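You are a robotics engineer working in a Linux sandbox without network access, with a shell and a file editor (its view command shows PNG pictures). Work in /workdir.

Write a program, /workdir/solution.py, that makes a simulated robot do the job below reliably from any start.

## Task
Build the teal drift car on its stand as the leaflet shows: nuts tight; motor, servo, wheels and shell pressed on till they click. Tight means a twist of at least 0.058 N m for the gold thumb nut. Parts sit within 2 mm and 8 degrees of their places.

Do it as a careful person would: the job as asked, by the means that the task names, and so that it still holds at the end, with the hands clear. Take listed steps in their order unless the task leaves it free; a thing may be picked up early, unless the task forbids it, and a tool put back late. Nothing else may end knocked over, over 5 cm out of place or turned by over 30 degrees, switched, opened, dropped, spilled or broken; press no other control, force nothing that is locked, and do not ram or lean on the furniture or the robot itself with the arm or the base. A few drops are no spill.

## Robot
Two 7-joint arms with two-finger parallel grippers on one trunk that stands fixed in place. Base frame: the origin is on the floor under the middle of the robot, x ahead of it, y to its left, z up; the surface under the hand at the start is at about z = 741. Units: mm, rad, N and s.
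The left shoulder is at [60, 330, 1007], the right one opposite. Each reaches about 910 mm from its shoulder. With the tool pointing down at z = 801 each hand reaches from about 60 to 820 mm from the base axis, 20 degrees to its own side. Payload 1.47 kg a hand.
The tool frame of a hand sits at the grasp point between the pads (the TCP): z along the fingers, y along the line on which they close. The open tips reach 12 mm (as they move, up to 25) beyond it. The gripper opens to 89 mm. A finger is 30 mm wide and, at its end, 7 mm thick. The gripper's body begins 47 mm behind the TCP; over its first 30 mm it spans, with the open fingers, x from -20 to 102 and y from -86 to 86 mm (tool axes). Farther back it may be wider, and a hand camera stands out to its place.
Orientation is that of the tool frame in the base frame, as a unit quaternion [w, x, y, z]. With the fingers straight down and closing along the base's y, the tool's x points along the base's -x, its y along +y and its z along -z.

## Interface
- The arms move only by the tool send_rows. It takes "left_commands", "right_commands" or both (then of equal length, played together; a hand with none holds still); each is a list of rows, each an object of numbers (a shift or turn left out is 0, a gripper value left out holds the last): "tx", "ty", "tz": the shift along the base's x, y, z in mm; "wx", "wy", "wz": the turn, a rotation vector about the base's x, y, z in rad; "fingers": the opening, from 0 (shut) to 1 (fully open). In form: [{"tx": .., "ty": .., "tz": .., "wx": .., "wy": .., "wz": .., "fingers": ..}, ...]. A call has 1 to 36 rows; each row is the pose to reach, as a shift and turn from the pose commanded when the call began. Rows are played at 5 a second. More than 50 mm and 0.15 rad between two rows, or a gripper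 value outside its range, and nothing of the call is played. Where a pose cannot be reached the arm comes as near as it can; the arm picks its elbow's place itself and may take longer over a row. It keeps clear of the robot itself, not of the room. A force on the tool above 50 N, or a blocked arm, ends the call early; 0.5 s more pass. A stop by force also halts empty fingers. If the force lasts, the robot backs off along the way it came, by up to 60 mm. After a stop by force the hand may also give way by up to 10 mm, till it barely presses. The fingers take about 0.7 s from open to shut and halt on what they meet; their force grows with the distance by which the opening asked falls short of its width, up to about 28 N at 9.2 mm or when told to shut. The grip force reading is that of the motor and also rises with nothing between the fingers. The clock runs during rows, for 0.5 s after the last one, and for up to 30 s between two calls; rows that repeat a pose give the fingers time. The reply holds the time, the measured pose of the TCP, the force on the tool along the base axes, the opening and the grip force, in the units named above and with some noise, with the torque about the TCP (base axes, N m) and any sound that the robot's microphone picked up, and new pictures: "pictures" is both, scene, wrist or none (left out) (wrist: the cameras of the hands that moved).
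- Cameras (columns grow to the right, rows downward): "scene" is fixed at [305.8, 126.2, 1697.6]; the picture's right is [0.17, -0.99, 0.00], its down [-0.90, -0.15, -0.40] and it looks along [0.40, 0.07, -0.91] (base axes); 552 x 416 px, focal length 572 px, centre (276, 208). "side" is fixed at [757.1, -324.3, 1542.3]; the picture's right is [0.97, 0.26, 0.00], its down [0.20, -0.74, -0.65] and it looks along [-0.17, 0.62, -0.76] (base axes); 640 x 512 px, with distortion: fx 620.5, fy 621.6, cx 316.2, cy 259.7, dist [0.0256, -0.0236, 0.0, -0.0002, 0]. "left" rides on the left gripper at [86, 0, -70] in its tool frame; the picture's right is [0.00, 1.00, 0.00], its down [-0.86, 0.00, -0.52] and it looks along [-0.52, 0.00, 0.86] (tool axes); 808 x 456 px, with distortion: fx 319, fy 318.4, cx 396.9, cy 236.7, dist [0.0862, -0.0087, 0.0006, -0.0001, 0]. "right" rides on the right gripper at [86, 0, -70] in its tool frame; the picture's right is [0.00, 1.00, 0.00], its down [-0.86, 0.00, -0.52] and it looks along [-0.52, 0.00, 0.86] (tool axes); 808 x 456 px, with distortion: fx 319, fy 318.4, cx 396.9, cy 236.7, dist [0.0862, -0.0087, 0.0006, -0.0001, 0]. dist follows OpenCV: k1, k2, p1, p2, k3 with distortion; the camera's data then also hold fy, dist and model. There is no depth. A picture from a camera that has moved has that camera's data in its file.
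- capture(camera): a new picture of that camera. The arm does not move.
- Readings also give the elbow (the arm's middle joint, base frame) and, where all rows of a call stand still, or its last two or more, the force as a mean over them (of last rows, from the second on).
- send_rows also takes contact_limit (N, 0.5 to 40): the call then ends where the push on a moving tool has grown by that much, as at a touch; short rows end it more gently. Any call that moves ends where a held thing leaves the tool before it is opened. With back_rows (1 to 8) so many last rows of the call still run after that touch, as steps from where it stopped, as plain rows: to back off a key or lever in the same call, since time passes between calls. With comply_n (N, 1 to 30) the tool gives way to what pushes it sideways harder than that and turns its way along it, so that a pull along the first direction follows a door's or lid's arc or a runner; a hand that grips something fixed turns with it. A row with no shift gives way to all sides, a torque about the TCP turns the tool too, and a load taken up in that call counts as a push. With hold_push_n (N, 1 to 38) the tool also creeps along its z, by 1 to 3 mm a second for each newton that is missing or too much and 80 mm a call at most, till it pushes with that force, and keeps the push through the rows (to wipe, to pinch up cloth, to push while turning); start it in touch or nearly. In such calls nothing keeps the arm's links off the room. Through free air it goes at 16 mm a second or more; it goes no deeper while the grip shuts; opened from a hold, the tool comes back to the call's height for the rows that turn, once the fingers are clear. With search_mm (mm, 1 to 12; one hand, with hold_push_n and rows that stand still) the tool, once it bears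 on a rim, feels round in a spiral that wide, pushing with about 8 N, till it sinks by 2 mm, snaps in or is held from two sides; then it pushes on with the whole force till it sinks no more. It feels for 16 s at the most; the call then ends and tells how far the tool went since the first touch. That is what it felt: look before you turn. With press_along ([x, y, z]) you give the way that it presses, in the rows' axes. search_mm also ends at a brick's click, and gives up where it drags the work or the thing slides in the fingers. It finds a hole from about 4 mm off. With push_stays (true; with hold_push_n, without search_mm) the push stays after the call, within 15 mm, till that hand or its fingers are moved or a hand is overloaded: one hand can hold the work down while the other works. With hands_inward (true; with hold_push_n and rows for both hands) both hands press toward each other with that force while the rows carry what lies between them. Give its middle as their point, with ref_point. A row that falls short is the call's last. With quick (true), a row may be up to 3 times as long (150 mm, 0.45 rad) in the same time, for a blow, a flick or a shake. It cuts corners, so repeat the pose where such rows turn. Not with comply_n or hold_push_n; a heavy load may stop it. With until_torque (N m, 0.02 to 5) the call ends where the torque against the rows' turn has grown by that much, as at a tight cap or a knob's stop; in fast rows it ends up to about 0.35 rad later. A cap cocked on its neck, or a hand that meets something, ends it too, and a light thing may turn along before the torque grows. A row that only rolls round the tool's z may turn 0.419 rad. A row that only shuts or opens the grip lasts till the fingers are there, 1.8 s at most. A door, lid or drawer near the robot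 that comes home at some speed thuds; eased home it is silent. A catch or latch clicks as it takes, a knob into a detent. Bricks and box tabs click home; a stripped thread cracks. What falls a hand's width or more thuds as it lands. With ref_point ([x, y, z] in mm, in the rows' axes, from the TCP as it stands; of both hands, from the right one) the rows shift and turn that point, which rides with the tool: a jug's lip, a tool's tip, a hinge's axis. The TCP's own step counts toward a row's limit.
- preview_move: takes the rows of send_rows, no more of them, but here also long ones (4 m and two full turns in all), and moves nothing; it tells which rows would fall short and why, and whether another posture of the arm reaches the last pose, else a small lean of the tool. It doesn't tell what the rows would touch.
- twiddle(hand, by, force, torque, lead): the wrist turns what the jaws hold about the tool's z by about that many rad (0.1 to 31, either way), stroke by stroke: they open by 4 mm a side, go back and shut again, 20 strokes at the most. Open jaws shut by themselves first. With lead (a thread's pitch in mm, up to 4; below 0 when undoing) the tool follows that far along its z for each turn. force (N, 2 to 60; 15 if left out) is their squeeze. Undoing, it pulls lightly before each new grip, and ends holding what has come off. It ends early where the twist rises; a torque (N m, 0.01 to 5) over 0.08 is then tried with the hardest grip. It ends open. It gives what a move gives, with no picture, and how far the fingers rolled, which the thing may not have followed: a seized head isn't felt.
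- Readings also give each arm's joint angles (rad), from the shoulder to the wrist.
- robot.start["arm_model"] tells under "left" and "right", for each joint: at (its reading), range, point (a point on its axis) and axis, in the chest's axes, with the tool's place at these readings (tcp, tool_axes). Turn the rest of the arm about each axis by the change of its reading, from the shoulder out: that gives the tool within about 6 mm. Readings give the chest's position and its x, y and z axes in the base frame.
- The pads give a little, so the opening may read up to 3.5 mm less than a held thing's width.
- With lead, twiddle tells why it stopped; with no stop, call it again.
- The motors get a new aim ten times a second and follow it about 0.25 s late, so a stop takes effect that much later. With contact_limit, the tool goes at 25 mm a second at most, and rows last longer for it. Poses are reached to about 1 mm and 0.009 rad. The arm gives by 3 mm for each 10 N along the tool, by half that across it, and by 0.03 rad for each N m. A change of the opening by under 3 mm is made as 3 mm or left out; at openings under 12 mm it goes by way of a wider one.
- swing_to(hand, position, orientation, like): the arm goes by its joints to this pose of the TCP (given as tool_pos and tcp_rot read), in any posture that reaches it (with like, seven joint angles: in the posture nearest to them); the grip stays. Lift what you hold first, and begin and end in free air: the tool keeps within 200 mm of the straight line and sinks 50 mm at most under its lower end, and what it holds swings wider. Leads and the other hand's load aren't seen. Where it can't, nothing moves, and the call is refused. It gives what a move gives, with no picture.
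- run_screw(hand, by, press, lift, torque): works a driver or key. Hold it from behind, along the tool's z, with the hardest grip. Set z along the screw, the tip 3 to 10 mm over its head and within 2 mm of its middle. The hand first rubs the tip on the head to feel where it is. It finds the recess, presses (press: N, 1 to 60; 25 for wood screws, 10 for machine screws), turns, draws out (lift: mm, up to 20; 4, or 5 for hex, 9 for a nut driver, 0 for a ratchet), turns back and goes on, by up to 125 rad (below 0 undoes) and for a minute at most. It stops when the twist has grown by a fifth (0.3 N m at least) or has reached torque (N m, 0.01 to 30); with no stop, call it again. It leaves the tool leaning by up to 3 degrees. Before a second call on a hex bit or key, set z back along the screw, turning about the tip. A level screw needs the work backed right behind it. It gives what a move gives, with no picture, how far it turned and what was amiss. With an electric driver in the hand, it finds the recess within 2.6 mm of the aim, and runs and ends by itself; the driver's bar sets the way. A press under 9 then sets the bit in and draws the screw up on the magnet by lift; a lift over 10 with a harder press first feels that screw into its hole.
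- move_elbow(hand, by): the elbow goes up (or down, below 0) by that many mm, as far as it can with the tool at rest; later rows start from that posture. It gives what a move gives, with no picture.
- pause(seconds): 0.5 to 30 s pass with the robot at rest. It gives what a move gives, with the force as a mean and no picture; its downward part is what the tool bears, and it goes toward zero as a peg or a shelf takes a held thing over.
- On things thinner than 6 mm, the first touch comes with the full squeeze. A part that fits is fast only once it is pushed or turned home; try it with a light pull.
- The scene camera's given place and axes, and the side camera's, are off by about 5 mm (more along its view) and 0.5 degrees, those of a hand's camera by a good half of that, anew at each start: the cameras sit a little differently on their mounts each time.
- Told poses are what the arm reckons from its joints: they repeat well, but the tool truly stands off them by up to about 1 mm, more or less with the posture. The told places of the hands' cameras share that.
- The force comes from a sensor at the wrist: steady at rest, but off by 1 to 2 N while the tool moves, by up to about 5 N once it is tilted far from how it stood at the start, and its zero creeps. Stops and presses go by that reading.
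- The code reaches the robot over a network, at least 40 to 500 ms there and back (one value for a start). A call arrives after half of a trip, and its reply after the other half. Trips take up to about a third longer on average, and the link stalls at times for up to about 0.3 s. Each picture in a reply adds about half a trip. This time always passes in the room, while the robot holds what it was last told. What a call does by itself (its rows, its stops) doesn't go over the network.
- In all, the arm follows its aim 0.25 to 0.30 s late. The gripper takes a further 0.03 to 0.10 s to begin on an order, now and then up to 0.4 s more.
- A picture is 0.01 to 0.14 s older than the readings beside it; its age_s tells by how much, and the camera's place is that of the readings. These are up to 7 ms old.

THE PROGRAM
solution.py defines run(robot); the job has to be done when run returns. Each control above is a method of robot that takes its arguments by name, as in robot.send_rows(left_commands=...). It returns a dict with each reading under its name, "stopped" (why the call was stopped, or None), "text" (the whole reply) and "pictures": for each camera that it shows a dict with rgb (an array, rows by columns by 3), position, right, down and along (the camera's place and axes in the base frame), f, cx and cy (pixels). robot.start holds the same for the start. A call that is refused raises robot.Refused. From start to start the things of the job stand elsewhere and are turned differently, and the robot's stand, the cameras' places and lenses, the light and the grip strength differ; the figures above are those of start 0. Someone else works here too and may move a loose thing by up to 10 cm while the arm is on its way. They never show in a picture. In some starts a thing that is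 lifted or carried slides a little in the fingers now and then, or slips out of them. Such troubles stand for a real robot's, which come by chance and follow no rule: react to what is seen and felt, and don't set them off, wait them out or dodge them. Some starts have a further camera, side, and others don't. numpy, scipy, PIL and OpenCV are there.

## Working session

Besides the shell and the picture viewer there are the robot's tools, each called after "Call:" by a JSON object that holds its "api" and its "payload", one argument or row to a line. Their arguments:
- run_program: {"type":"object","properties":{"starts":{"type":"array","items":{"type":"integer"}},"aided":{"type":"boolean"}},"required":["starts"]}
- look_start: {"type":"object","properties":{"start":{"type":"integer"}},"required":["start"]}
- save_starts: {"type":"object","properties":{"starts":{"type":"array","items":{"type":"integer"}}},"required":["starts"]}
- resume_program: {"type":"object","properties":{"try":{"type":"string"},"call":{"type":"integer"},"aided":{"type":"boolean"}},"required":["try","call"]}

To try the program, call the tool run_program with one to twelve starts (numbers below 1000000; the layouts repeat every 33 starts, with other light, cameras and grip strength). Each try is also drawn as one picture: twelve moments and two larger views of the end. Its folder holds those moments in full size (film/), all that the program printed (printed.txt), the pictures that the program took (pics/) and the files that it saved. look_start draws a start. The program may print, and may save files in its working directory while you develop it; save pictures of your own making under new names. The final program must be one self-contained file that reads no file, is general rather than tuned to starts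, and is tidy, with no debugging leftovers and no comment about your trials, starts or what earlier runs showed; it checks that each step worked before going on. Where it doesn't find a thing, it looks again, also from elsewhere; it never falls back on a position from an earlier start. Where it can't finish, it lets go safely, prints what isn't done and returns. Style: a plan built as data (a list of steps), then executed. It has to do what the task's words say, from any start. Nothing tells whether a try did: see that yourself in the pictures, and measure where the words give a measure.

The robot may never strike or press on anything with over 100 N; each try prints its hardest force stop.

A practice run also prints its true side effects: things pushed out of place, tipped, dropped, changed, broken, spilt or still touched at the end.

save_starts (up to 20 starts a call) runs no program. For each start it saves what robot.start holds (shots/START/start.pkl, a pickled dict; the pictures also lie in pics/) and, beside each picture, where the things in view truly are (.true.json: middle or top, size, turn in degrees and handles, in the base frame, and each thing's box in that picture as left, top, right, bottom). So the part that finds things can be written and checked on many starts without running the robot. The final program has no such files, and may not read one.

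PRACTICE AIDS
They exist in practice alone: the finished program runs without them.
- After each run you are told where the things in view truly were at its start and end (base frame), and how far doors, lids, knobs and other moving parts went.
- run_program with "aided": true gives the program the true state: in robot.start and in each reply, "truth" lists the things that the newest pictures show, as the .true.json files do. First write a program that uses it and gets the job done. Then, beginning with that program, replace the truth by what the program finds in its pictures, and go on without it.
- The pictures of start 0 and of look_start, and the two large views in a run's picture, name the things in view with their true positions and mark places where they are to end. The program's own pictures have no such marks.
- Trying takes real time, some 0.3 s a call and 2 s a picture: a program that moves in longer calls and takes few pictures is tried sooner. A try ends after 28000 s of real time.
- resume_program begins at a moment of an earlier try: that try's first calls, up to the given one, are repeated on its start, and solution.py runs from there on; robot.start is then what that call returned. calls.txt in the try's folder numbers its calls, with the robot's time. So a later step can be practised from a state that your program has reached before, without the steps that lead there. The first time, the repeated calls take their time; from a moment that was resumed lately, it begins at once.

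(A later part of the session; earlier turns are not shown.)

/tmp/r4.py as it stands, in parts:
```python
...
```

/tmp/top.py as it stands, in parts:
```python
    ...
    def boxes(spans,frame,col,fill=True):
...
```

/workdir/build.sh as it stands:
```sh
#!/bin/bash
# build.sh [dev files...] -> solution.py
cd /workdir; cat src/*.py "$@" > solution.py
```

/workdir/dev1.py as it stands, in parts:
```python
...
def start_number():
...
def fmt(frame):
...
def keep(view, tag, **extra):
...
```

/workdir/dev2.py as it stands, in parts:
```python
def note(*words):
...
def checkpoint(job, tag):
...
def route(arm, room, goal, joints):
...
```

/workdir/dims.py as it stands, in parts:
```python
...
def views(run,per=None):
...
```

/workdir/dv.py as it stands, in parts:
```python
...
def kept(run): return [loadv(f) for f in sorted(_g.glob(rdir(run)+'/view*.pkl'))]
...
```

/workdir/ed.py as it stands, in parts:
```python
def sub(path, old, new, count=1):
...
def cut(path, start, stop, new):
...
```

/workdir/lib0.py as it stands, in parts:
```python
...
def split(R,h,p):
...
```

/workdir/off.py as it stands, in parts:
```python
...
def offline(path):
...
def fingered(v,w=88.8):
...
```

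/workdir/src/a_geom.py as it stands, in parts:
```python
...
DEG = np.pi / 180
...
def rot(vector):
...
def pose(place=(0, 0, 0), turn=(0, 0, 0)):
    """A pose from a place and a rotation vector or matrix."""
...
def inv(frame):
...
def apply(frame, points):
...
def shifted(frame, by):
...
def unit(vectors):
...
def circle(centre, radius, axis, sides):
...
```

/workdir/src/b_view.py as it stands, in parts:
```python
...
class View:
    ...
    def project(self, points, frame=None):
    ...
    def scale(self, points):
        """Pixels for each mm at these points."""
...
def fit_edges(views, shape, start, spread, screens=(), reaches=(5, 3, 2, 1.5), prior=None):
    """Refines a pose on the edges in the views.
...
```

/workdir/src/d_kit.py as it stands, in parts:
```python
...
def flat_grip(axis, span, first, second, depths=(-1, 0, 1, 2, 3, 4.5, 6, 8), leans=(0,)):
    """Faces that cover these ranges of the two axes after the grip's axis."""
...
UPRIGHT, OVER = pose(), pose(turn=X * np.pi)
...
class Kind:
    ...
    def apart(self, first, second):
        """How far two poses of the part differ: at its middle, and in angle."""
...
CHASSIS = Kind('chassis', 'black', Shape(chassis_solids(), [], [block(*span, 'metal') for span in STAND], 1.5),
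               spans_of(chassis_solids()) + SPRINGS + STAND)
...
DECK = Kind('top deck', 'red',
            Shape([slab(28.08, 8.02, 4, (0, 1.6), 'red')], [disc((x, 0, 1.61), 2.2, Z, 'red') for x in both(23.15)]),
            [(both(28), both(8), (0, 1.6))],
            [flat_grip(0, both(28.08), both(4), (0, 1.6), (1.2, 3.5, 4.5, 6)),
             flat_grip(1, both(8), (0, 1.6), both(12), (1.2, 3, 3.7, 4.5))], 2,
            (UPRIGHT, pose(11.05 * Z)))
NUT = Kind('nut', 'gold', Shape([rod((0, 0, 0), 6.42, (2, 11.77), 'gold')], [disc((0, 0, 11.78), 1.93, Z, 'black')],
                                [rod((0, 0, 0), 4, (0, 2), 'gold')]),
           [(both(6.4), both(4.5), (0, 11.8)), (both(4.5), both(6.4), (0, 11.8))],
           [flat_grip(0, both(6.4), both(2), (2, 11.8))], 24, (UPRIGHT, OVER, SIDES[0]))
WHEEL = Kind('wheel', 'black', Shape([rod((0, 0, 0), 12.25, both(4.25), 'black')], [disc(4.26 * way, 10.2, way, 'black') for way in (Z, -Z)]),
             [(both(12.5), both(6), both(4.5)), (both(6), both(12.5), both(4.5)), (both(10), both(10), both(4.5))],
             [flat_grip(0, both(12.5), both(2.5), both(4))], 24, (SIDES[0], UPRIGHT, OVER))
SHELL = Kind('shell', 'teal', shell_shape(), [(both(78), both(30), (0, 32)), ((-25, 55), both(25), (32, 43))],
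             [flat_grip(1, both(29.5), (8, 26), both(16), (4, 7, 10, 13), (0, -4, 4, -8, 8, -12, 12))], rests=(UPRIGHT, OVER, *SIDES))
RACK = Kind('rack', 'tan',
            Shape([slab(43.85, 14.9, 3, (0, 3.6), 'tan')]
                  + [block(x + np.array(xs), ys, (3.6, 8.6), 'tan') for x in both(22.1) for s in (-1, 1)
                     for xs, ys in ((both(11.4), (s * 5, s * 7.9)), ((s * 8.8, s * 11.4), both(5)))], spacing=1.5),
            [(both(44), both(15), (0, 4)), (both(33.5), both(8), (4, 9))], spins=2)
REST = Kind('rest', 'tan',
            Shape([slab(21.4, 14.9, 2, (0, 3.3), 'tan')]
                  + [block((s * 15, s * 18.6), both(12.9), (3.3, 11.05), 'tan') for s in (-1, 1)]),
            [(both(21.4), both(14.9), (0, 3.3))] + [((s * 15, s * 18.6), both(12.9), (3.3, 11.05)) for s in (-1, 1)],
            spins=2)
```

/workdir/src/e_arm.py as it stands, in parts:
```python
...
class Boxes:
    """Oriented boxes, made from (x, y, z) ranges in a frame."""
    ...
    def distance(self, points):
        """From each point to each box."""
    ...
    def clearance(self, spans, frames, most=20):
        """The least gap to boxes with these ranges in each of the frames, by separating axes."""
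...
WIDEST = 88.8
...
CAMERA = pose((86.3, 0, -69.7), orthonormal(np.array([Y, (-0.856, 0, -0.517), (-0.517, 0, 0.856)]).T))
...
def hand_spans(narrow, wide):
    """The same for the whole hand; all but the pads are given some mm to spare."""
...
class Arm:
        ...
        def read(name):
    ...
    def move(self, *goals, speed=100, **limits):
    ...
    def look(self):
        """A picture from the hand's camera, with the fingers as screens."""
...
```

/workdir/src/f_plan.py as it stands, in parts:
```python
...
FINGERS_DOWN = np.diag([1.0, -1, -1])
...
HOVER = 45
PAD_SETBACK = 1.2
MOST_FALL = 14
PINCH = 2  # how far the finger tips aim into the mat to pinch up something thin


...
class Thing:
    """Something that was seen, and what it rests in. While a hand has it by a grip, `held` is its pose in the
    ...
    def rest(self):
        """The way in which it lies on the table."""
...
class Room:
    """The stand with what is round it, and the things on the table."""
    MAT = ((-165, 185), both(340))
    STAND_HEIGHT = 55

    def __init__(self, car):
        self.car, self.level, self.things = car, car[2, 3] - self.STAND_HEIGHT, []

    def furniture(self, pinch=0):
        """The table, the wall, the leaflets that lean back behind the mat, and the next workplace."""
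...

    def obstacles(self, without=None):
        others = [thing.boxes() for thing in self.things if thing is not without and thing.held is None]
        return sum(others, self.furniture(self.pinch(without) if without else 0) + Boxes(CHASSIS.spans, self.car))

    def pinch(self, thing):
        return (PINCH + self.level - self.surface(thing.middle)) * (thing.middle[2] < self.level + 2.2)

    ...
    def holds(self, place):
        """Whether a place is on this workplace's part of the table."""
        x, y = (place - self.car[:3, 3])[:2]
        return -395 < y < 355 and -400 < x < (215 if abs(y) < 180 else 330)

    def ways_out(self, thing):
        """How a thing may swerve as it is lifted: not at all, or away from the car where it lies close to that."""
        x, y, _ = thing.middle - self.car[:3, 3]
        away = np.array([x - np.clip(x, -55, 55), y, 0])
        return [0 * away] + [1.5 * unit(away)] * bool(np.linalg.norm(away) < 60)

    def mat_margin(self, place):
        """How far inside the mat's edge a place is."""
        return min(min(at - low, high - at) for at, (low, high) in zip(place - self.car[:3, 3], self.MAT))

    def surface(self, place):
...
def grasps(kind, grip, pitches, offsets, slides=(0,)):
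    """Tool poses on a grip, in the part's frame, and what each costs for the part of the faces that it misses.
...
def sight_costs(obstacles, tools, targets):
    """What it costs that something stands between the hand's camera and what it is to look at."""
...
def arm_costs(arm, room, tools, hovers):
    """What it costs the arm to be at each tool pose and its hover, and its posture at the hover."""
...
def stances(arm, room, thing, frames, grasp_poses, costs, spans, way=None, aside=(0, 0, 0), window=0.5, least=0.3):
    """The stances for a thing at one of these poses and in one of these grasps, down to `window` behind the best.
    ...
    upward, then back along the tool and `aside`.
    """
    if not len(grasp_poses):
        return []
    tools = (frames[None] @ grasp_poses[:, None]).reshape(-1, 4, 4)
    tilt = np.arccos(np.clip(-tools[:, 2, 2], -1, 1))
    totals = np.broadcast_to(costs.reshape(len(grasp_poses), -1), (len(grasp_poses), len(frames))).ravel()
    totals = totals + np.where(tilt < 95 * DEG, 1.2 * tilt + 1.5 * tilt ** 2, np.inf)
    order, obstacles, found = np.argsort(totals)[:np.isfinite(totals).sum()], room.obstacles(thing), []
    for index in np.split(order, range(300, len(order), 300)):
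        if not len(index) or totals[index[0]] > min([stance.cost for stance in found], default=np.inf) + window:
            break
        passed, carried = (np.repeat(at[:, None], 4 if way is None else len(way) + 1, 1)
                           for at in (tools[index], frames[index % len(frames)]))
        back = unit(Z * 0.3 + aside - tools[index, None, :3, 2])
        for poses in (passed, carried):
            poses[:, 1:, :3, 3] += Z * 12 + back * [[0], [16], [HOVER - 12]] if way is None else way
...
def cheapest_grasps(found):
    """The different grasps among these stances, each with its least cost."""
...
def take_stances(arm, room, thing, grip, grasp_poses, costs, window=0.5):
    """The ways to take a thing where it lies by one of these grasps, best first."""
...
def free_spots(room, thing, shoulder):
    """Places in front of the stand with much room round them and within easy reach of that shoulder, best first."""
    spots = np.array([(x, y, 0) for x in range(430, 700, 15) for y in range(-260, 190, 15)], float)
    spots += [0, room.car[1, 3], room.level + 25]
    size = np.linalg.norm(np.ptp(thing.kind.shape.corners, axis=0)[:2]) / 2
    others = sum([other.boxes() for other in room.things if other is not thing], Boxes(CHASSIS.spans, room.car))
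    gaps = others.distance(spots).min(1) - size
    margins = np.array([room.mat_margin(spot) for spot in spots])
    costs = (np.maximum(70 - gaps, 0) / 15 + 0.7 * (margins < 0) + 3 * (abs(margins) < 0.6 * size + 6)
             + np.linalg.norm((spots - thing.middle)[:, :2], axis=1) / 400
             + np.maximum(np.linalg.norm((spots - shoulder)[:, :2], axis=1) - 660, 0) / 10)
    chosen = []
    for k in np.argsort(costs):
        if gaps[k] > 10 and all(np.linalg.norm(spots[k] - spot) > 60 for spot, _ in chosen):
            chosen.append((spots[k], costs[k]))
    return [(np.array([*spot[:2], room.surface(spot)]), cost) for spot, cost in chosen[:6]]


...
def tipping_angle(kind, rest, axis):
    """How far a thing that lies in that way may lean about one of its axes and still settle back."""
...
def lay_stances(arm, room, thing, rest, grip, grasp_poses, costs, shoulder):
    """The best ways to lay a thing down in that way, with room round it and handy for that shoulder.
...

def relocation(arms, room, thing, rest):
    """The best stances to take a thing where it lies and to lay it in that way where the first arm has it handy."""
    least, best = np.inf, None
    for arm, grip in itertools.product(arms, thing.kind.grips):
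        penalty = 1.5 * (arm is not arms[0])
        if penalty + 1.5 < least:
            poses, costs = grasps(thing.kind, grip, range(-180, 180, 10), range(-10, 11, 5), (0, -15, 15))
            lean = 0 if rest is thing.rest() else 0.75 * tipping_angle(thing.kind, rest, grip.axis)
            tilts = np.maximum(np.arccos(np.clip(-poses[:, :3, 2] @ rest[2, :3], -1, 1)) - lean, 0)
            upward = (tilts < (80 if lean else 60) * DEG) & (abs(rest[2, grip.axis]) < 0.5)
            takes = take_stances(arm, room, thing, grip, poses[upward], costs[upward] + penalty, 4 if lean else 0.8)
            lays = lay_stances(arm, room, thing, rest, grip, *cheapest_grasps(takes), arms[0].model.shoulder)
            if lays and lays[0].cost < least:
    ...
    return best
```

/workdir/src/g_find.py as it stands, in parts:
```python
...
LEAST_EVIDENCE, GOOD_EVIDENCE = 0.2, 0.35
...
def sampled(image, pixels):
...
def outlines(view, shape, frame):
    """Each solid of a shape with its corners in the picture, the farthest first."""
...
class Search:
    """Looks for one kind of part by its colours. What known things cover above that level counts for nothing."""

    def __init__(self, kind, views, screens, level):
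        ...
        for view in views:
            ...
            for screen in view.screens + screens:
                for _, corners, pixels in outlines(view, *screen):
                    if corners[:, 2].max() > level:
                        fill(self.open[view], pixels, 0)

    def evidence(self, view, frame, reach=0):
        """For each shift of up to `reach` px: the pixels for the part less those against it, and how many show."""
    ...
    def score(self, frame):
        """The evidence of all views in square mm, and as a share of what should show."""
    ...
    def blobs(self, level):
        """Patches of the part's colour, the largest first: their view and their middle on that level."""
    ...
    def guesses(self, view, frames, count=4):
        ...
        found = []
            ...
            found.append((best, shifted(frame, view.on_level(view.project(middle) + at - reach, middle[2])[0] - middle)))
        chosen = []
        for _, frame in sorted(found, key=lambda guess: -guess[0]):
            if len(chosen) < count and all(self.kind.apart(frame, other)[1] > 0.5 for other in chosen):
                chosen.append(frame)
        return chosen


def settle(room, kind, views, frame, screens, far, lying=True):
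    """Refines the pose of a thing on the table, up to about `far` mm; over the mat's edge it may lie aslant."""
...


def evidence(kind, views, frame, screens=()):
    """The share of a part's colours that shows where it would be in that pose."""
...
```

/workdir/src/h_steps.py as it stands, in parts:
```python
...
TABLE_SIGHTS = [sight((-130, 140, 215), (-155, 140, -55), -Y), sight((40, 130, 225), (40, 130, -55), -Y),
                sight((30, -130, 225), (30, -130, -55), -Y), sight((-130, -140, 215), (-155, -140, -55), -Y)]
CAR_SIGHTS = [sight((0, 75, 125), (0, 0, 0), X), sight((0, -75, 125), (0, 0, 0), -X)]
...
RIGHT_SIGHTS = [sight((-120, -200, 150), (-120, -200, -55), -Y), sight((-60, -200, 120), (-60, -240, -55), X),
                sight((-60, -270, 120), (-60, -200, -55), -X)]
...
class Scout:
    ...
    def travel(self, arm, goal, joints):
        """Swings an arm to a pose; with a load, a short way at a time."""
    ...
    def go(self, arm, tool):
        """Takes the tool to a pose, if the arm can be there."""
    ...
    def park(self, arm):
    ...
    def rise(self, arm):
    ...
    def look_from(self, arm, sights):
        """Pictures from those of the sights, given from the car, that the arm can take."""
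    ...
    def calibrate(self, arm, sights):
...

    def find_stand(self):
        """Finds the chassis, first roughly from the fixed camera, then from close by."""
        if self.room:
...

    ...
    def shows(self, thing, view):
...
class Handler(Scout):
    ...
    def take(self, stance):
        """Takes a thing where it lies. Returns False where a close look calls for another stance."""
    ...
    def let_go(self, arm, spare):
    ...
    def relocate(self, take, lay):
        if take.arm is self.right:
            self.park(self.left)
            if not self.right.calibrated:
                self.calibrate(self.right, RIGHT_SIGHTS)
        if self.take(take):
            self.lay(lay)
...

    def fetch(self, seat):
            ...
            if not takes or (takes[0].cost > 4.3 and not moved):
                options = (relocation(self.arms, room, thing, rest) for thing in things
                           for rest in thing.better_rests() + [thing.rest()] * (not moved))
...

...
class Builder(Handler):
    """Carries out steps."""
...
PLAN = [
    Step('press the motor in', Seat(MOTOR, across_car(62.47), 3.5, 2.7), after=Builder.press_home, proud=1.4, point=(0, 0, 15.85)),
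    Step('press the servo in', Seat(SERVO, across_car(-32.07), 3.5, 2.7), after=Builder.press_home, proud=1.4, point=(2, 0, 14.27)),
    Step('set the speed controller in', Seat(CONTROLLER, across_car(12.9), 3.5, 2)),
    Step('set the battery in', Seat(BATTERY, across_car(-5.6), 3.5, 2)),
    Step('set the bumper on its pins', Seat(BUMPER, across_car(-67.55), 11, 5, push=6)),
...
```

View /workdir/v/m.png

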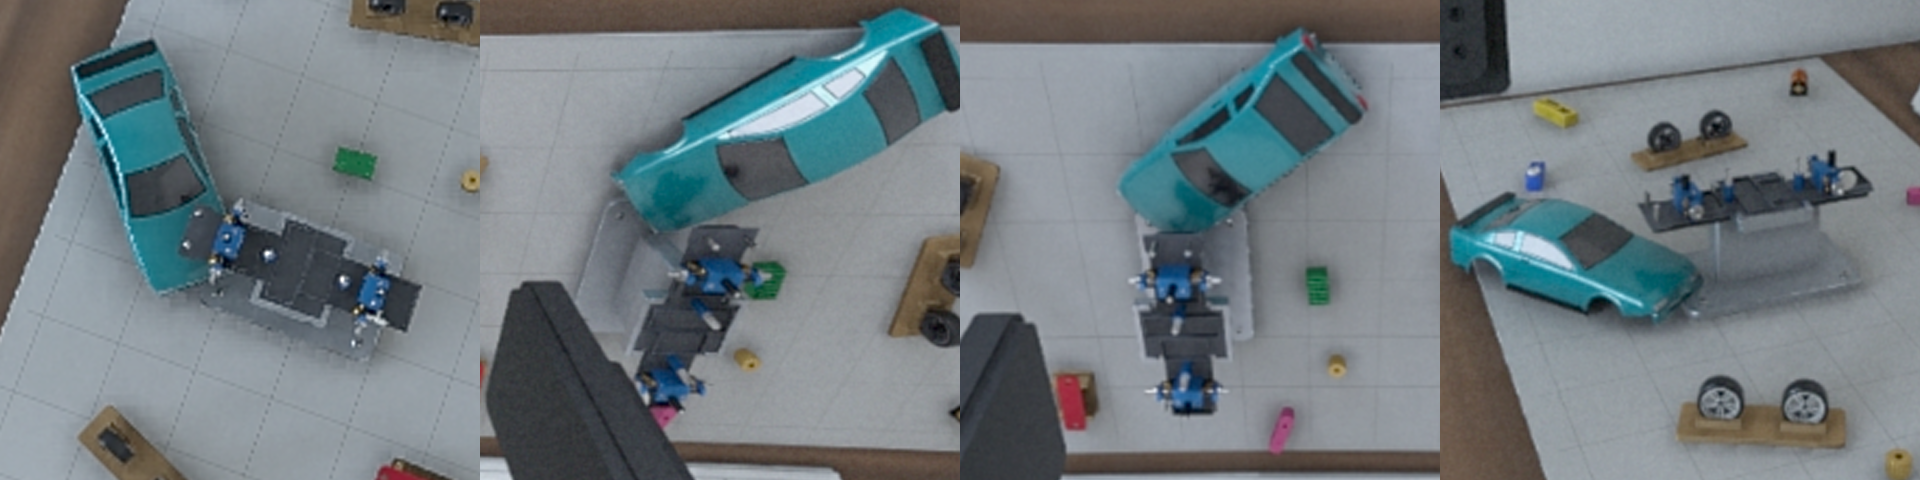

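```bash
cd /workdir && cp -r src /tmp/src_ctx7 && python - <<'E'
from ed import *
# ---- ways out, missed grasps
cut('f','    def ways_out(self, thing):','    def mat_margin','''    def ways_out(self, thing):
        """How a thing may swerve as it is lifted: not at all, or away from the car where it lies close to that."""
        x, y, z = thing.middle - self.car[:3, 3]
        away = np.array([x - np.clip(x, -45, 45), y, 0])
        room_left = np.linalg.norm(away) - thing.kind.size / 2
        return [0 * away] + [slope * unit(away) for slope, near in ((1.5, 55), (5, 20)) if room_left < near and z < 0]

''')
sub('f',"self.car, self.level, self.things = car, car[2, 3] - self.STAND_HEIGHT, []",
 "self.car, self.level, self.things, self.missed = car, car[2, 3] - self.STAND_HEIGHT, [], []")
sub('f','"""The stand with what is round it, and the things on the table."""','"""The stand with what is round it, the things on the table, and the tool\'s poses in which the fingers missed."""')
sub('f',"""    order, obstacles, found = np.argsort(totals)""","""    for off in (inv(missed) @ tools for missed in room.missed if way is None):
        totals += 2 * (np.linalg.norm(off[:, :3, 3], axis=1) < 20) * (off[:, [0, 1, 2], [0, 1, 2]].min(1) > 0.93)
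    order, obstacles, found = np.argsort(totals)""")
cut('f','def relocation(arms, room, thing, rest):',None,'''def relocation(arms, room, thing, rest, thorough):
    """The best stances to take a thing where it lies and to lay it in that way where the first arm has it handy."""
    least, best = np.inf, None
    pitches, offsets = (range(-180, 180, 5), range(-14, 15, 2)) if thorough else (range(-180, 180, 10), range(-10, 11, 5))
    for arm, grip in itertools.product(arms, thing.kind.grips):
        penalty = 1.5 * (arm is not arms[0])
        if penalty + 1.5 < least and abs(rest[2, grip.axis]) < 0.5:
            poses, costs = grasps(thing.kind, grip, pitches, offsets, (0, -15, 15))
            lean = 0 if rest is thing.rest() else 0.75 * tipping_angle(thing.kind, rest, grip.axis)
            tilts = np.maximum(np.arccos(np.clip(-poses[:, :3, 2] @ rest[2, :3], -1, 1)) - lean, 0)
            upward = tilts < (80 if lean else 70 if thorough else 60) * DEG
            takes = take_stances(arm, room, thing, grip, poses[upward], costs[upward] + penalty, 4 if lean else 0.8)
            lays = lay_stances(arm, room, thing, rest, grip, *cheapest_grasps(takes), arms[0].model.shoulder)
            if lays and lays[0].cost < least:
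                least, best = lays[0].cost, (next(t for t in takes if np.allclose(t.grasp, lays[0].grasp)), lays[0])
    return best


def shoves(arms, room, thing):
    """The ways to shove a thing to where it has more room, with the side of the shut fingers, best first."""
    corners, obstacles, found = apply(thing.frame, thing.kind.shape.corners), room.obstacles(thing), []
    standing = room.standing(thing)
    for yaw in range(0, 360, 20):
        frame = pose(thing.middle, Z * yaw * DEG)
        along, local = frame[:3, 1], apply(inv(frame), corners)
        passed = np.array([shifted(thing.frame, 2 * Z + along * by) for by in np.linspace(0, SHOVE, 6)])
        gaps = obstacles.clearance(thing.kind.spans, passed)
        if gaps.min() < min(gaps[0], 1) - 1.5 or not room.holds(thing.middle + 2 * SHOVE * along):
            continue
        xs, ys, zs = zip(local.min(0), local.max(0))
        poses, costs = grasps(thing.kind, flat_grip(1, [ys[0] + SHOVE - 6.5] * 2, zs, xs), range(-60, 61, 10), range(-15, 16, 3))
        poses, costs = np.vstack([poses, poses @ pose(turn=Z * np.pi)]), np.tile(costs, 2)
        costs += 0.1 * (SHOVE - standing.clearance(thing.kind.spans, passed[-1:], SHOVE)) + along[0]
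        way = np.array([-along * (SHOVE + 8) * share + Z * up for share, up in ((0.3, 0), (0.6, 0), (1, 0), (1, 20), (1, HOVER))])
        for arm in arms:
            found += stances(arm, room, thing, frame[None], poses, costs + 1.5 * (arm is not arms[0]), hand_spans(0, 0),
                             way, window=0, least=1)[:1]
    return sorted(found, key=lambda stance: stance.cost)


def viewpoints(arm, room, place, size):
    """Poses and postures from which the hand's camera sees a place aslant and from all round, and what they cost."""
    leans = [rot(Y * pitch * DEG) @ rot(X * roll * DEG) for pitch in (-40, -20, 0, 20, 40) for roll in (-25, 0, 25)]
    tools = np.array([pose(place, rot(Z * yaw * DEG) @ lean @ FINGERS_DOWN) @ pose((x, 0, -size / 2 - z))
                      for yaw in range(0, 360, 30) for lean in leans for x, z in ((0, 35), (25, 35), (0, 75))])
    obstacles = room.obstacles()
    tools = tools[obstacles.clearance(hand_spans(WIDEST, WIDEST), tools) > 12]
    rays = (tools @ CAMERA)[:, :3, 3] - place
    costs, postures = arm_costs(arm, room, tools, tools)
    costs += (3 * sight_costs(obstacles, tools, np.tile(place, (len(tools), 1))) + np.linalg.norm(rays, axis=1) / 50
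              + 6 * abs(unit(rays)[:, 2] - 0.7) + 2 * (1 + tools[:, 2, 2]))
    chosen, total = [], 0
    for _ in range(4):
        total += costs.min(initial=np.inf)
        if np.isfinite(total):
            chosen.append(costs.argmin())
            costs = costs + 12 * np.maximum(unit(rays) @ unit(rays[chosen[-1]]) - 0.4, 0)
    return total, [(tools[k], postures[k]) for k in sorted(chosen, key=lambda k: postures[k, 6])]
''')
sub('f',"MOST_FALL = 14\n","MOST_FALL = 14\nSHOVE = 30\n")
cut('f','    def obstacles(self, without=None):','    def pinch','''    def standing(self, without=None):
        """The car and the other things."""
        others = [thing.boxes() for thing in self.things if thing is not without and thing.held is None]
        return sum(others, Boxes(CHASSIS.spans, self.car))

    def obstacles(self, without=None):
        return self.furniture(self.pinch(without) if without else 0) + self.standing(without)

''')
sub('f','''    others = sum([other.boxes() for other in room.things if other is not thing], Boxes(CHASSIS.spans, room.car))
    gaps = others.distance(spots).min(1) - size''','''    gaps = room.standing(thing).distance(spots).min(1) - size''')

# ---- free search
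sub('g','''def settle(room, kind, views''','''    def presence(self, place):
        """The share of the pixels round a place that have the part's colour, in all views."""
        ring = place + np.c_[np.vstack([circle(0 * Z, radius, 2, 8) for radius in (2, 4)]), np.zeros(16)]
        shown, match = (np.array([sampled(image(view), view.project(ring)[None]) for view in self.views])
                        for image in (self.open.get, lambda view: view.match(self.kind.colour)))
        return (shown * match).sum() / (shown.sum() + len(ring))

    def placed(self, place, turns, reach):
        """The part in each of these turns, moved within reach of a place to where it fits all views best; best first."""
        offsets = np.array(list(itertools.product(np.linspace(-reach, reach, 17), repeat=3)))
        shifts = [np.round(view.project(place + offsets) - view.project(place)).astype(int) for view in self.views]
        found = []
        for turn in turns:
            frame, total = pose(place - turn @ self.kind.middle, turn), 0
            for view, shift in zip(self.views, shifts):
                far = abs(shift).max()
                total += self.evidence(view, frame, far)[0][shift[:, 1] + far, shift[:, 0] + far] / view.scale(place) ** 2
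            found.append((total.max(), shifted(frame, offsets[total.argmax()])))
        return [frame for _, frame in sorted(found, key=lambda guess: -guess[0])]

    def unlike(self, frames, count):
        """The first of these poses that are turned differently from one another."""
        chosen = []
        for frame in frames:
            if len(chosen) < count and all(self.kind.apart(frame, other)[1] > 0.6 for other in chosen):
                chosen.append(frame)
        return chosen


def settle(room, kind, views''')
sub('g','''        chosen = []
        for _, frame in sorted(found, key=lambda guess: -guess[0]):
            if len(chosen) < count and all(self.kind.apart(frame, other)[1] > 0.5 for other in chosen):
                chosen.append(frame)
        return chosen


''','''        return self.unlike([frame for _, frame in sorted(found, key=lambda guess: -guess[0])], count)

''')
open('src/g_find.py','a').write('''

def suspects(room, kind, views):
    """Places on the table or on the car where the colour of a lost part shows, the likeliest first."""
    found, chosen = [], []
    for level in (room.level + 8, room.car[2, 3] + 8, room.car[2, 3] + 20):
        search = Search(kind, views, room.screens(), level)
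        for _, place in search.blobs(level):
            if room.holds(place) and (level < room.car[2, 3] or (abs(place - room.car[:3, 3]) < (85, 40, 99)).all()):
                found.append((search.presence(place), place))
    for share, place in sorted(found, key=lambda pair: -pair[0]):
        if share > LEAST_EVIDENCE and all(np.linalg.norm(place - other) > kind.size for other in chosen):
            chosen.append(place)
    return chosen


def orientations(kind):
    """Turns spread over all the ways in which a part can lie."""
    tilts = np.arange(0, 181 if any(rest is OVER for rest in kind.rests) else 91, 30) * DEG
    return [rot(Z * yaw) @ rot(X * tilt) @ rot(Z * spin * DEG) for tilt in tilts
            for yaw in np.linspace(0, 2 * np.pi, max(round(12 * np.sin(tilt)), 1), endpoint=False)
            for spin in np.arange(0, 360 / kind.spins, 30)]


def find_fallen(room, kind, views, place):
    """The pose of a part that lies in any way near a place, from close views, and the evidence for it."""
    screens = room.screens()
    search, options = Search(kind, views, screens, place[2] + 3), []
    nearby = [rot(0.2 * np.array(way)) for way in itertools.product((0, -1, 1), (0, -1, 1), (0, -1, 1)[:1 + 2 * (kind.spins < 3)])]
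    for frame in search.unlike(search.placed(place, orientations(kind), 14), 5):
        frame = search.placed(apply(frame, kind.middle), [frame[:3, :3] @ turn for turn in nearby], 4)[0]
        frame, share = fit_edges(views, kind.shape, frame, (1.5, 1.5, 1.5, 8, 8, 8), screens, (4, 3, 2, 1.5))
        options.append((search.score(frame), share, frame))
    return options
''')
E
sed -n '/def guesses/,/def presence/p' src/g_find.py
cat > /tmp/r9.py <<'E'
exec(open('/tmp/r4.py').read().split("if __name__")[0])
ims=[]
for s,kind in ((35,WHEEL),(36,WHEEL),(57,WHEEL),(43,DECK),(37,NUT),(14,NUT)):
    d=f'runs/023_start{s}'; job,k=offline(sorted(_g.glob(d+'/state_*'))[-1]); room=job.room
    V=kept(d); V=[fingered(v) for v in [v for v in V if v.tag=='survey'][-6:]]
    room.things=[t for t in room.things if t.seat or t.kind is not kind]
    t0=time.time(); S=suspects(room,kind,V); print(s,[p.round() for p in S],time.time()-t0)
    t0=time.time(); vp=viewpoints(job.left,room,S[0],kind.size) if S else None
    if S: print('  ',vp[0],[(unit((T@CAMERA)[:3,3]-S[0]).round(1)) for T,_ in vp[1]],time.time()-t0)
E
python /tmp/r9.py
```

```text
    def guesses(self, view, frames, count=4):
        """The likeliest of these poses in one view, each moved on its level to where it fits best."""
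        found = []
        for frame in frames:
            middle = apply(frame, self.kind.middle)
            reach = int(0.35 * self.kind.size * view.scale(middle))
            _, best, _, at = cv2.minMaxLoc(self.evidence(view, frame, reach)[0])
            found.append((best, shifted(frame, view.on_level(view.project(middle) + at - reach, middle[2])[0] - middle)))
        return self.unlike([frame for _, frame in sorted(found, key=lambda guess: -guess[0])], count)

    def presence(self, place):
35 [array([615., 345., 750.]), array([597., 179., 805.]), array([665., 193., 805.]), array([664., 154., 805.]), array([742., 209., 750.]), array([857., 235., 750.]), array([633., 191., 805.]), array([956., 412., 750.]), array([948., -47., 750.]), array([711., 191., 817.]), array([633., 156., 805.]), array([618., 189., 750.]), array([717., 168., 750.]), array([734., 202., 805.]), array([ 385., -144.,  750.]), array([620., 147., 750.]), array([915., -49., 750.]), array([373., 491., 750.]), array([386., 137., 750.]), array([678., 209., 750.]), array([528., 522., 750.]), array([ 566., -135.,  750.]), array([841., 367., 750.]), array([726., 167., 805.]), array([476., 340., 750.]), array([477.,  -7., 750.]), array([567., 479., 750.]), array([374., 210., 750.]), array([652., 149., 750.])] 0.2978384494781494
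   19.77352785169612 [array([-0.3, -0.6,  0.7]), array([ 0.7, -0.4,  0.6]), array([0.7, 0. , 0.7]), array([-0.3,  0.6,  0.7])] 0.26132798194885254
36 [array([597., 120., 805.]), array([665., 142., 805.]), array([658., 109., 805.]), array([687., 143., 817.]), array([ 956., -102.,  750.]), array([632., 107., 805.]), array([620.,  70., 750.]), array([951., 334., 750.]), array([958., 360., 750.]), array([713., 135., 805.]), array([397., 160., 750.]), array([661., 162., 750.]), array([598., -21., 750.]), array([623., 146., 750.]), array([ 387., -192.,  750.]), array([980., 345., 750.]), array([623., -36., 750.]), array([620., 161., 805.]), array([384.,  87., 750.]), array([589., 429., 750.]), array([629., 133., 817.]), array([479., 287., 750.])] 0.21335244178771973
   18.260984553937543 [array([-0.3, -0.6,  0.7]), array([-1. ,  0. ,  0.1]), array([0.7, 0. , 0.7]), array([-0.3,  0.6,  0.7])] 0.21022343635559082
57 [array([603., 260., 750.]), array([634., 110., 805.]), array([597., 129., 805.]), array([664., 104., 805.]), array([949., -98., 750.]), array([954., 362., 750.]), array([659., 141., 805.]), array([617., 146., 750.]), array([393.,  92., 750.]), array([711., 141., 817.]), array([689., 144., 750.]), array([ 390., -189.,  750.]), array([612., -56., 750.]), array([618.,  99., 750.]), array([526., 472., 750.]), array([662., 162., 750.]), array([652.,  92., 750.]), array([662., 165., 817.]), array([378., 438., 750.]), array([ 618., -146.,  750.]), array([853., 193., 750.]), array([618., 162., 805.])] 0.22528910636901855
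   14.811916129449042 [array([-0.8,  0. ,  0.6]), array([-0. , -0.7,  0.7]), array([0.8, 0. , 0.6]), array([0. , 0.7, 0.7])] 0.21294617652893066
43 [array([733., -24., 750.])] 0.22096490859985352
   22.468622816349153 [array([-0.6, -0.4,  0.7]), array([-0.3, -0.6,  0.7]), array([0.5, 0.1, 0.9]), array([-0.4,  0.7,  0.6])] 0.1289963722229004
37 [array([693., 126., 817.]), array([571., 223., 750.]), array([605., 221., 750.]), array([592., -24., 750.]), array([747.,   5., 750.]), array([550., -26., 750.]), array([553., -39., 750.]), array([694., 111., 805.]), array([519., -35., 750.]), array([577., -10., 750.]), array([535., -23., 750.]), array([690., 132., 805.]), array([649., 139., 817.]), array([689.,  71., 750.]), array([522., -53., 750.])] 0.1878197193145752
   15.568686325569747 [array([-0.6, -0.4,  0.7]), array([0.6, 0.3, 0.7]), array([ 0.5, -0.6,  0.6]), array([-0.4,  0.7,  0.5])] 0.15257740020751953
14 [array([598., 249., 750.]), array([ 482., -185.,  750.]), array([603., 260., 750.]), array([634., 247., 750.]), array([558., 252., 750.]), array([652., 139., 817.]), array([652., 109., 817.]), array([561., 271., 750.])] 0.22929024696350098
   18.865402181039826 [array([-0.7, -0.4,  0.6]), array([ 0.3, -0.6,  0.7]), array([0.8, 0.5, 0.4]), array([-0. ,  0.7,  0.7])] 0.1607961654663086
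```

```bash
cd /workdir && python - <<'E'
from ed import *
sub('g','''                for _, corners, pixels in outlines(view, *screen):
                    if corners[:, 2].max() > level:''','''                for solid, corners, pixels in outlines(view, *screen):
                    if corners[:, 2].max() > level or solid.colour == kind.colour:''')
sub('g','What known things cover above that level counts for nothing."""','''What known things cover above that level, or in the same colour,
    counts for nothing."""''')
cut('g','    def presence(self, place):','    def placed','')
cut('g','def suspects(room, kind, views):','def orientations','')
sub('g','def find_fallen(','''def suspects(room, kind, views):
    """Places on the table or on the car where a lost part may lie, the likeliest first."""
    found, chosen = [], []
    for level in (room.level + 8, room.car[2, 3] + 8, room.car[2, 3] + 20):
        search, tried = Search(kind, views, room.screens(), level), []
        for _, place in search.blobs(level):
            there = room.holds(place) if level < room.car[2, 3] else (abs(place - room.car[:3, 3]) < (85, 40, 99)).all()
            seen = [view for view in views if view.shows(place)[0]]
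            if there and len(tried) < 12 and all(np.linalg.norm(place - other) > 12 for other in tried):
                tried.append(place)
                frame = search.placed(place, orientations(kind, 45), 8, seen)[0]
                found.append((search.score(frame)[1], apply(frame, kind.middle)))
    for share, place in sorted(found, key=lambda pair: -pair[0]):
        if share > LEAST_EVIDENCE / 2 and all(np.linalg.norm(place - other) > kind.size for other in chosen):
            chosen.append(place)
            print('   ', round(share, 2), place.round())  # DEV
    return chosen


def find_fallen(''')
sub('g','def orientations(kind):','def orientations(kind, step):')
sub('g','"""Turns spread over all the ways in which a part can lie."""','"""Turns, that many degrees apart, over all the ways in which a part can lie."""')
sub('g','else 91, 30) * DEG','else 91, step) * DEG')
sub('g','round(12 * np.sin(tilt))','round(360 / step * np.sin(tilt))')
sub('g','360 / kind.spins, 30)]','360 / kind.spins, step)]')
sub('g','def placed(self, place, turns, reach):','def placed(self, place, turns, reach, views):')
sub('g','astype(int) for view in self.views]','astype(int) for view in views]')
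sub('g','for view, shift in zip(self.views, shifts):','for view, shift in zip(views, shifts):')
sub('g','fits all views best','fits the views best')
sub('g','orientations(kind), 14), 5)','orientations(kind, 30), 12, views), 5)')
sub('g','for turn in nearby], 4)[0]','for turn in nearby], 4, views)[0]')
sub('f','''    tools = tools[obstacles.clearance(hand_spans(WIDEST, WIDEST), tools) > 12]
''','''    tools = tools[(obstacles.clearance(hand_spans(WIDEST, WIDEST), tools) > 12) & (unit((tools @ CAMERA)[:, :3, 3] - place)[:, 2] > 0.45)]
''')
E
sed -i 's/^    t0=time.time(); vp=.*//; s/^    if S: print.*//' /tmp/r9.py; python /tmp/r9.py
```

```text
    0.49 [610. 354. 746.]
    0.49 [743. 210. 742.]
    0.37 [365. 490. 758.]
    0.37 [ 377. -145.  758.]
    0.21 [649. 152. 742.]
    0.2 [619. 195. 749.]
    0.13 [734. 204. 797.]
    0.11 [378. 138. 746.]
35 [array([610., 354., 746.]), array([743., 210., 742.]), array([365., 490., 758.]), array([ 377., -145.,  758.]), array([649., 152., 742.]), array([619., 195., 749.]), array([734., 204., 797.]), array([378., 138., 746.])] 4.784077405929565
    0.29 [623.  65. 753.]
    0.25 [ 379. -193.  757.]
36 [array([623.,  65., 753.]), array([ 379., -193.,  757.])] 2.934563636779785
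    0.53 [604. 257. 750.]
    0.43 [947. 360. 753.]
    0.33 [ 382. -189.  758.]
    0.18 [686. 143. 750.]
    0.13 [620. 143. 743.]
    0.11 [385.  89. 749.]
57 [array([604., 257., 750.]), array([947., 360., 753.]), array([ 382., -189.,  758.]), array([686., 143., 750.]), array([620., 143., 743.]), array([385.,  89., 749.])] 3.5819640159606934
    0.71 [731. -22. 748.]
43 [array([731., -22., 748.])] 0.8083693981170654
    0.68 [692. 124. 819.]
    0.42 [595. -26. 743.]
    0.41 [606. 234. 742.]
    0.39 [590. -13. 745.]
    0.32 [751.   4. 746.]
    0.32 [565. 238. 742.]
    0.29 [554. -25. 746.]
    0.29 [520. -35. 745.]
    0.2 [650. 137. 813.]
    0.19 [635. 118. 822.]
    0.18 [650. 112. 812.]
    0.17 [691.  79. 757.]
    0.12 [627. 147. 825.]
    0.11 [620. 163. 810.]
    0.11 [607. 203. 758.]
    0.11 [714.  62. 747.]
    0.1 [632. 109. 810.]
37 [array([692., 124., 819.]), array([595., -26., 743.]), array([606., 234., 742.]), array([590., -13., 745.]), array([751.,   4., 746.]), array([565., 238., 742.]), array([554., -25., 746.]), array([520., -35., 745.]), array([650., 137., 813.]), array([635., 118., 822.]), array([650., 112., 812.]), array([691.,  79., 757.]), array([627., 147., 825.]), array([620., 163., 810.]), array([607., 203., 758.]), array([714.,  62., 747.]), array([632., 109., 810.])] 3.056971788406372
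    0.54 [ 481. -187.  743.]
    0.32 [559. 258. 745.]
    0.3 [598. 248. 752.]
    0.29 [630. 236. 745.]
    0.29 [651. 109. 810.]
    0.27 [650. 137. 811.]
    0.21 [592. 264. 742.]
    0.2 [520.  30. 746.]
    0.17 [591.  46. 744.]
    0.16 [563.  39. 746.]
14 [array([ 481., -187.,  743.]), array([559., 258., 745.]), array([598., 248., 752.]), array([630., 236., 745.]), array([651., 109., 810.]), array([650., 137., 811.]), array([592., 264., 742.]), array([520.,  30., 746.]), array([591.,  46., 744.]), array([563.,  39., 746.])] 2.1059093475341797
```

```bash
cd /workdir && python - <<'E'
from ed import *
sub('f',"-400 < x < (215 if","-262 < x < (215 if")
sub('g','def placed(self, place, turns, reach, views):','def placed(self, place, turns, reach, views, floor):')
sub('g','''            frame, total = pose(place - turn @ self.kind.middle, turn), 0
''','''            frame = pose(place - turn @ self.kind.middle, turn)
            total = -100 * np.maximum(floor - 1 - apply(frame, self.kind.shape.corners)[:, 2].min() - offsets[:, 2], 0)
''')
sub('g','orientations(kind, 45), 8, seen)','orientations(kind, 45), 8, seen, room.surface(place))')
sub('g','orientations(kind, 30), 12, views), 5)','orientations(kind, 30), 12, views, room.level - 2), 5)')
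sub('g','for turn in nearby], 4, views)[0]','for turn in nearby], 4, views, room.level - 2)[0]')
sub('g',"            print('   ', round(share, 2), place.round())  # DEV\n","            note('   suspect', share, place)  # DEV\n")
sub('h','''    def find_stand(self):''','''    def make_ready(self, arm):
        """Takes the other arm out of the way, and gets to know this one's camera."""
        self.park(self.left if arm is self.right else self.right)
        if not arm.calibrated:
            self.calibrate(arm, RIGHT_SIGHTS)

    def look_round(self, place, size):
        """Pictures of a place from close by and from all round, by the arm that is better placed for it."""
        plans = {arm: viewpoints(arm, self.room, place, size) for arm in self.arms}
        arm, views = min(plans, key=lambda arm: plans[arm][0] + 10 * (arm is self.right)), []
        self.make_ready(arm)
        arm.grip(WIDEST)
        for stop in plans[arm][1]:
            self.travel(arm, *stop)
            views.append(arm.look())
            keep(views[-1], 'round', place=place)  # DEV
        self.park(self.right)
        return views

    def find_stand(self):''')
sub('h','''        if take.arm is self.right:
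            self.park(self.left)
            if not self.right.calibrated:
                self.calibrate(self.right, RIGHT_SIGHTS)
''','''        self.make_ready(take.arm)
''')
sub('h',"relocation(self.arms, room, thing, rest) for thing in things","relocation(self.arms, room, thing, rest, thorough) for thorough in (False, True)[:2 - bool(takes)] for thing in things")
E
cat > exp.py <<'E'


def experiment(robot):
    job = Builder(robot); route.job = job; job.find_stand(); room, arm = job.room, job.left
    rng = np.random.default_rng(start_number())
    for k in (0, 1, 2, 3, 4, 5, 6, 7, 8, 9, 10, 12):
        seat = PLAN[k].seat; kind = seat.kind; note('==', kind.name)
        try:
            things = [t for t in room.things if t.kind is kind and not getattr(t, 'done', 0)]
            takes = [s for t in things[:2] for g in kind.grips for s in take_stances(arm, room, t, g, *grasps(kind, g, range(-30, 31, 10), (-6, 0, 6)))[:1]]
            if not takes: continue
            st = min(takes, key=lambda s: s.cost + rng.uniform(0, 2))
            if not job.take(st): continue
            thing = arm.load
            racks = [t for t in room.things if t.kind in (RACK, REST)]
            for _ in range(60):
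                mode = rng.choice(['mat', 'car', 'rack'], p=[0.6, 0.2, 0.2] if kind not in (WHEEL, DECK) else [0.3, 0.1, 0.6])
                if kind is SHELL and mode == 'rack': continue
                spot = free_spots(room, thing, arm.model.shoulder)[rng.integers(3)][0] + Z * (kind.size / 2 + 12) if mode == 'mat' else \
                    room.car[:3, 3] + [rng.uniform(-55, 30), rng.uniform(-6, 6), 32 + kind.size / 4] if mode == 'car' else racks[rng.integers(len(racks))].middle + [*rng.uniform(-12, 12, 2), 22 + kind.size / 3]
                turn = rot(Z * rng.uniform(-3, 3)) @ FINGERS_DOWN @ rot(Y * rng.choice([-1, 1]) * rng.uniform(0.9, 1.3) * (1 if mode == 'mat' else 0.5)) @ rot(X * rng.uniform(-0.3, 0.3))
                tool = pose(spot - turn @ apply(thing.held, kind.middle), turn)
                ob = room.obstacles()
                if ob.clearance(hand_spans(thing.grip.width, min(thing.grip.width + 15, 88)), tool[None])[0] > 3 and ob.clearance(kind.spans, (tool @ thing.held)[None])[0] > 3 and np.isfinite(arm_costs(arm, room, tool[None], shifted(tool, 40 * Z)[None])[0][0]):
                    job.go(arm, shifted(tool, 40 * Z)); arm.move(tool); break
            note('DROP', mode)
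            job.let_go(arm, 15); room.things.remove(thing)
            arm.move(shifted(arm.aim, 40 * Z))
        except Trouble as t:
            note('TROUBLE', t); job.rise(arm)
            if arm.load: job.let_go(arm, 15)
            if st.thing in room.things: room.things.remove(st.thing)
        try:
            views = job.look_from(arm, TABLE_SIGHTS + CAR_SIGHTS)
            for v in views: keep(v, 'survey', kind=kind.name)
            checkpoint(job, f'lost{keep.n}')
            for place in suspects(room, kind, views)[:1]:
                near = job.look_round(place, kind.size)
                options = find_fallen(room, kind, near, place)
                frame = max(options, key=lambda o: o[0][0])[2]
                note('found', fmt(frame), apply(frame, kind.middle), [(np.array(o[0]), round(o[1], 2)) for o in options])
                t = Thing(kind, frame); t.done = 1; room.things.append(t)
        except Trouble as t:
            note('TROUBLE', t); job.rise(arm)
E
./build.sh dev0.py dev1.py dev2.py exp.py; python -c "import solution"
```

```text
(no output)
```

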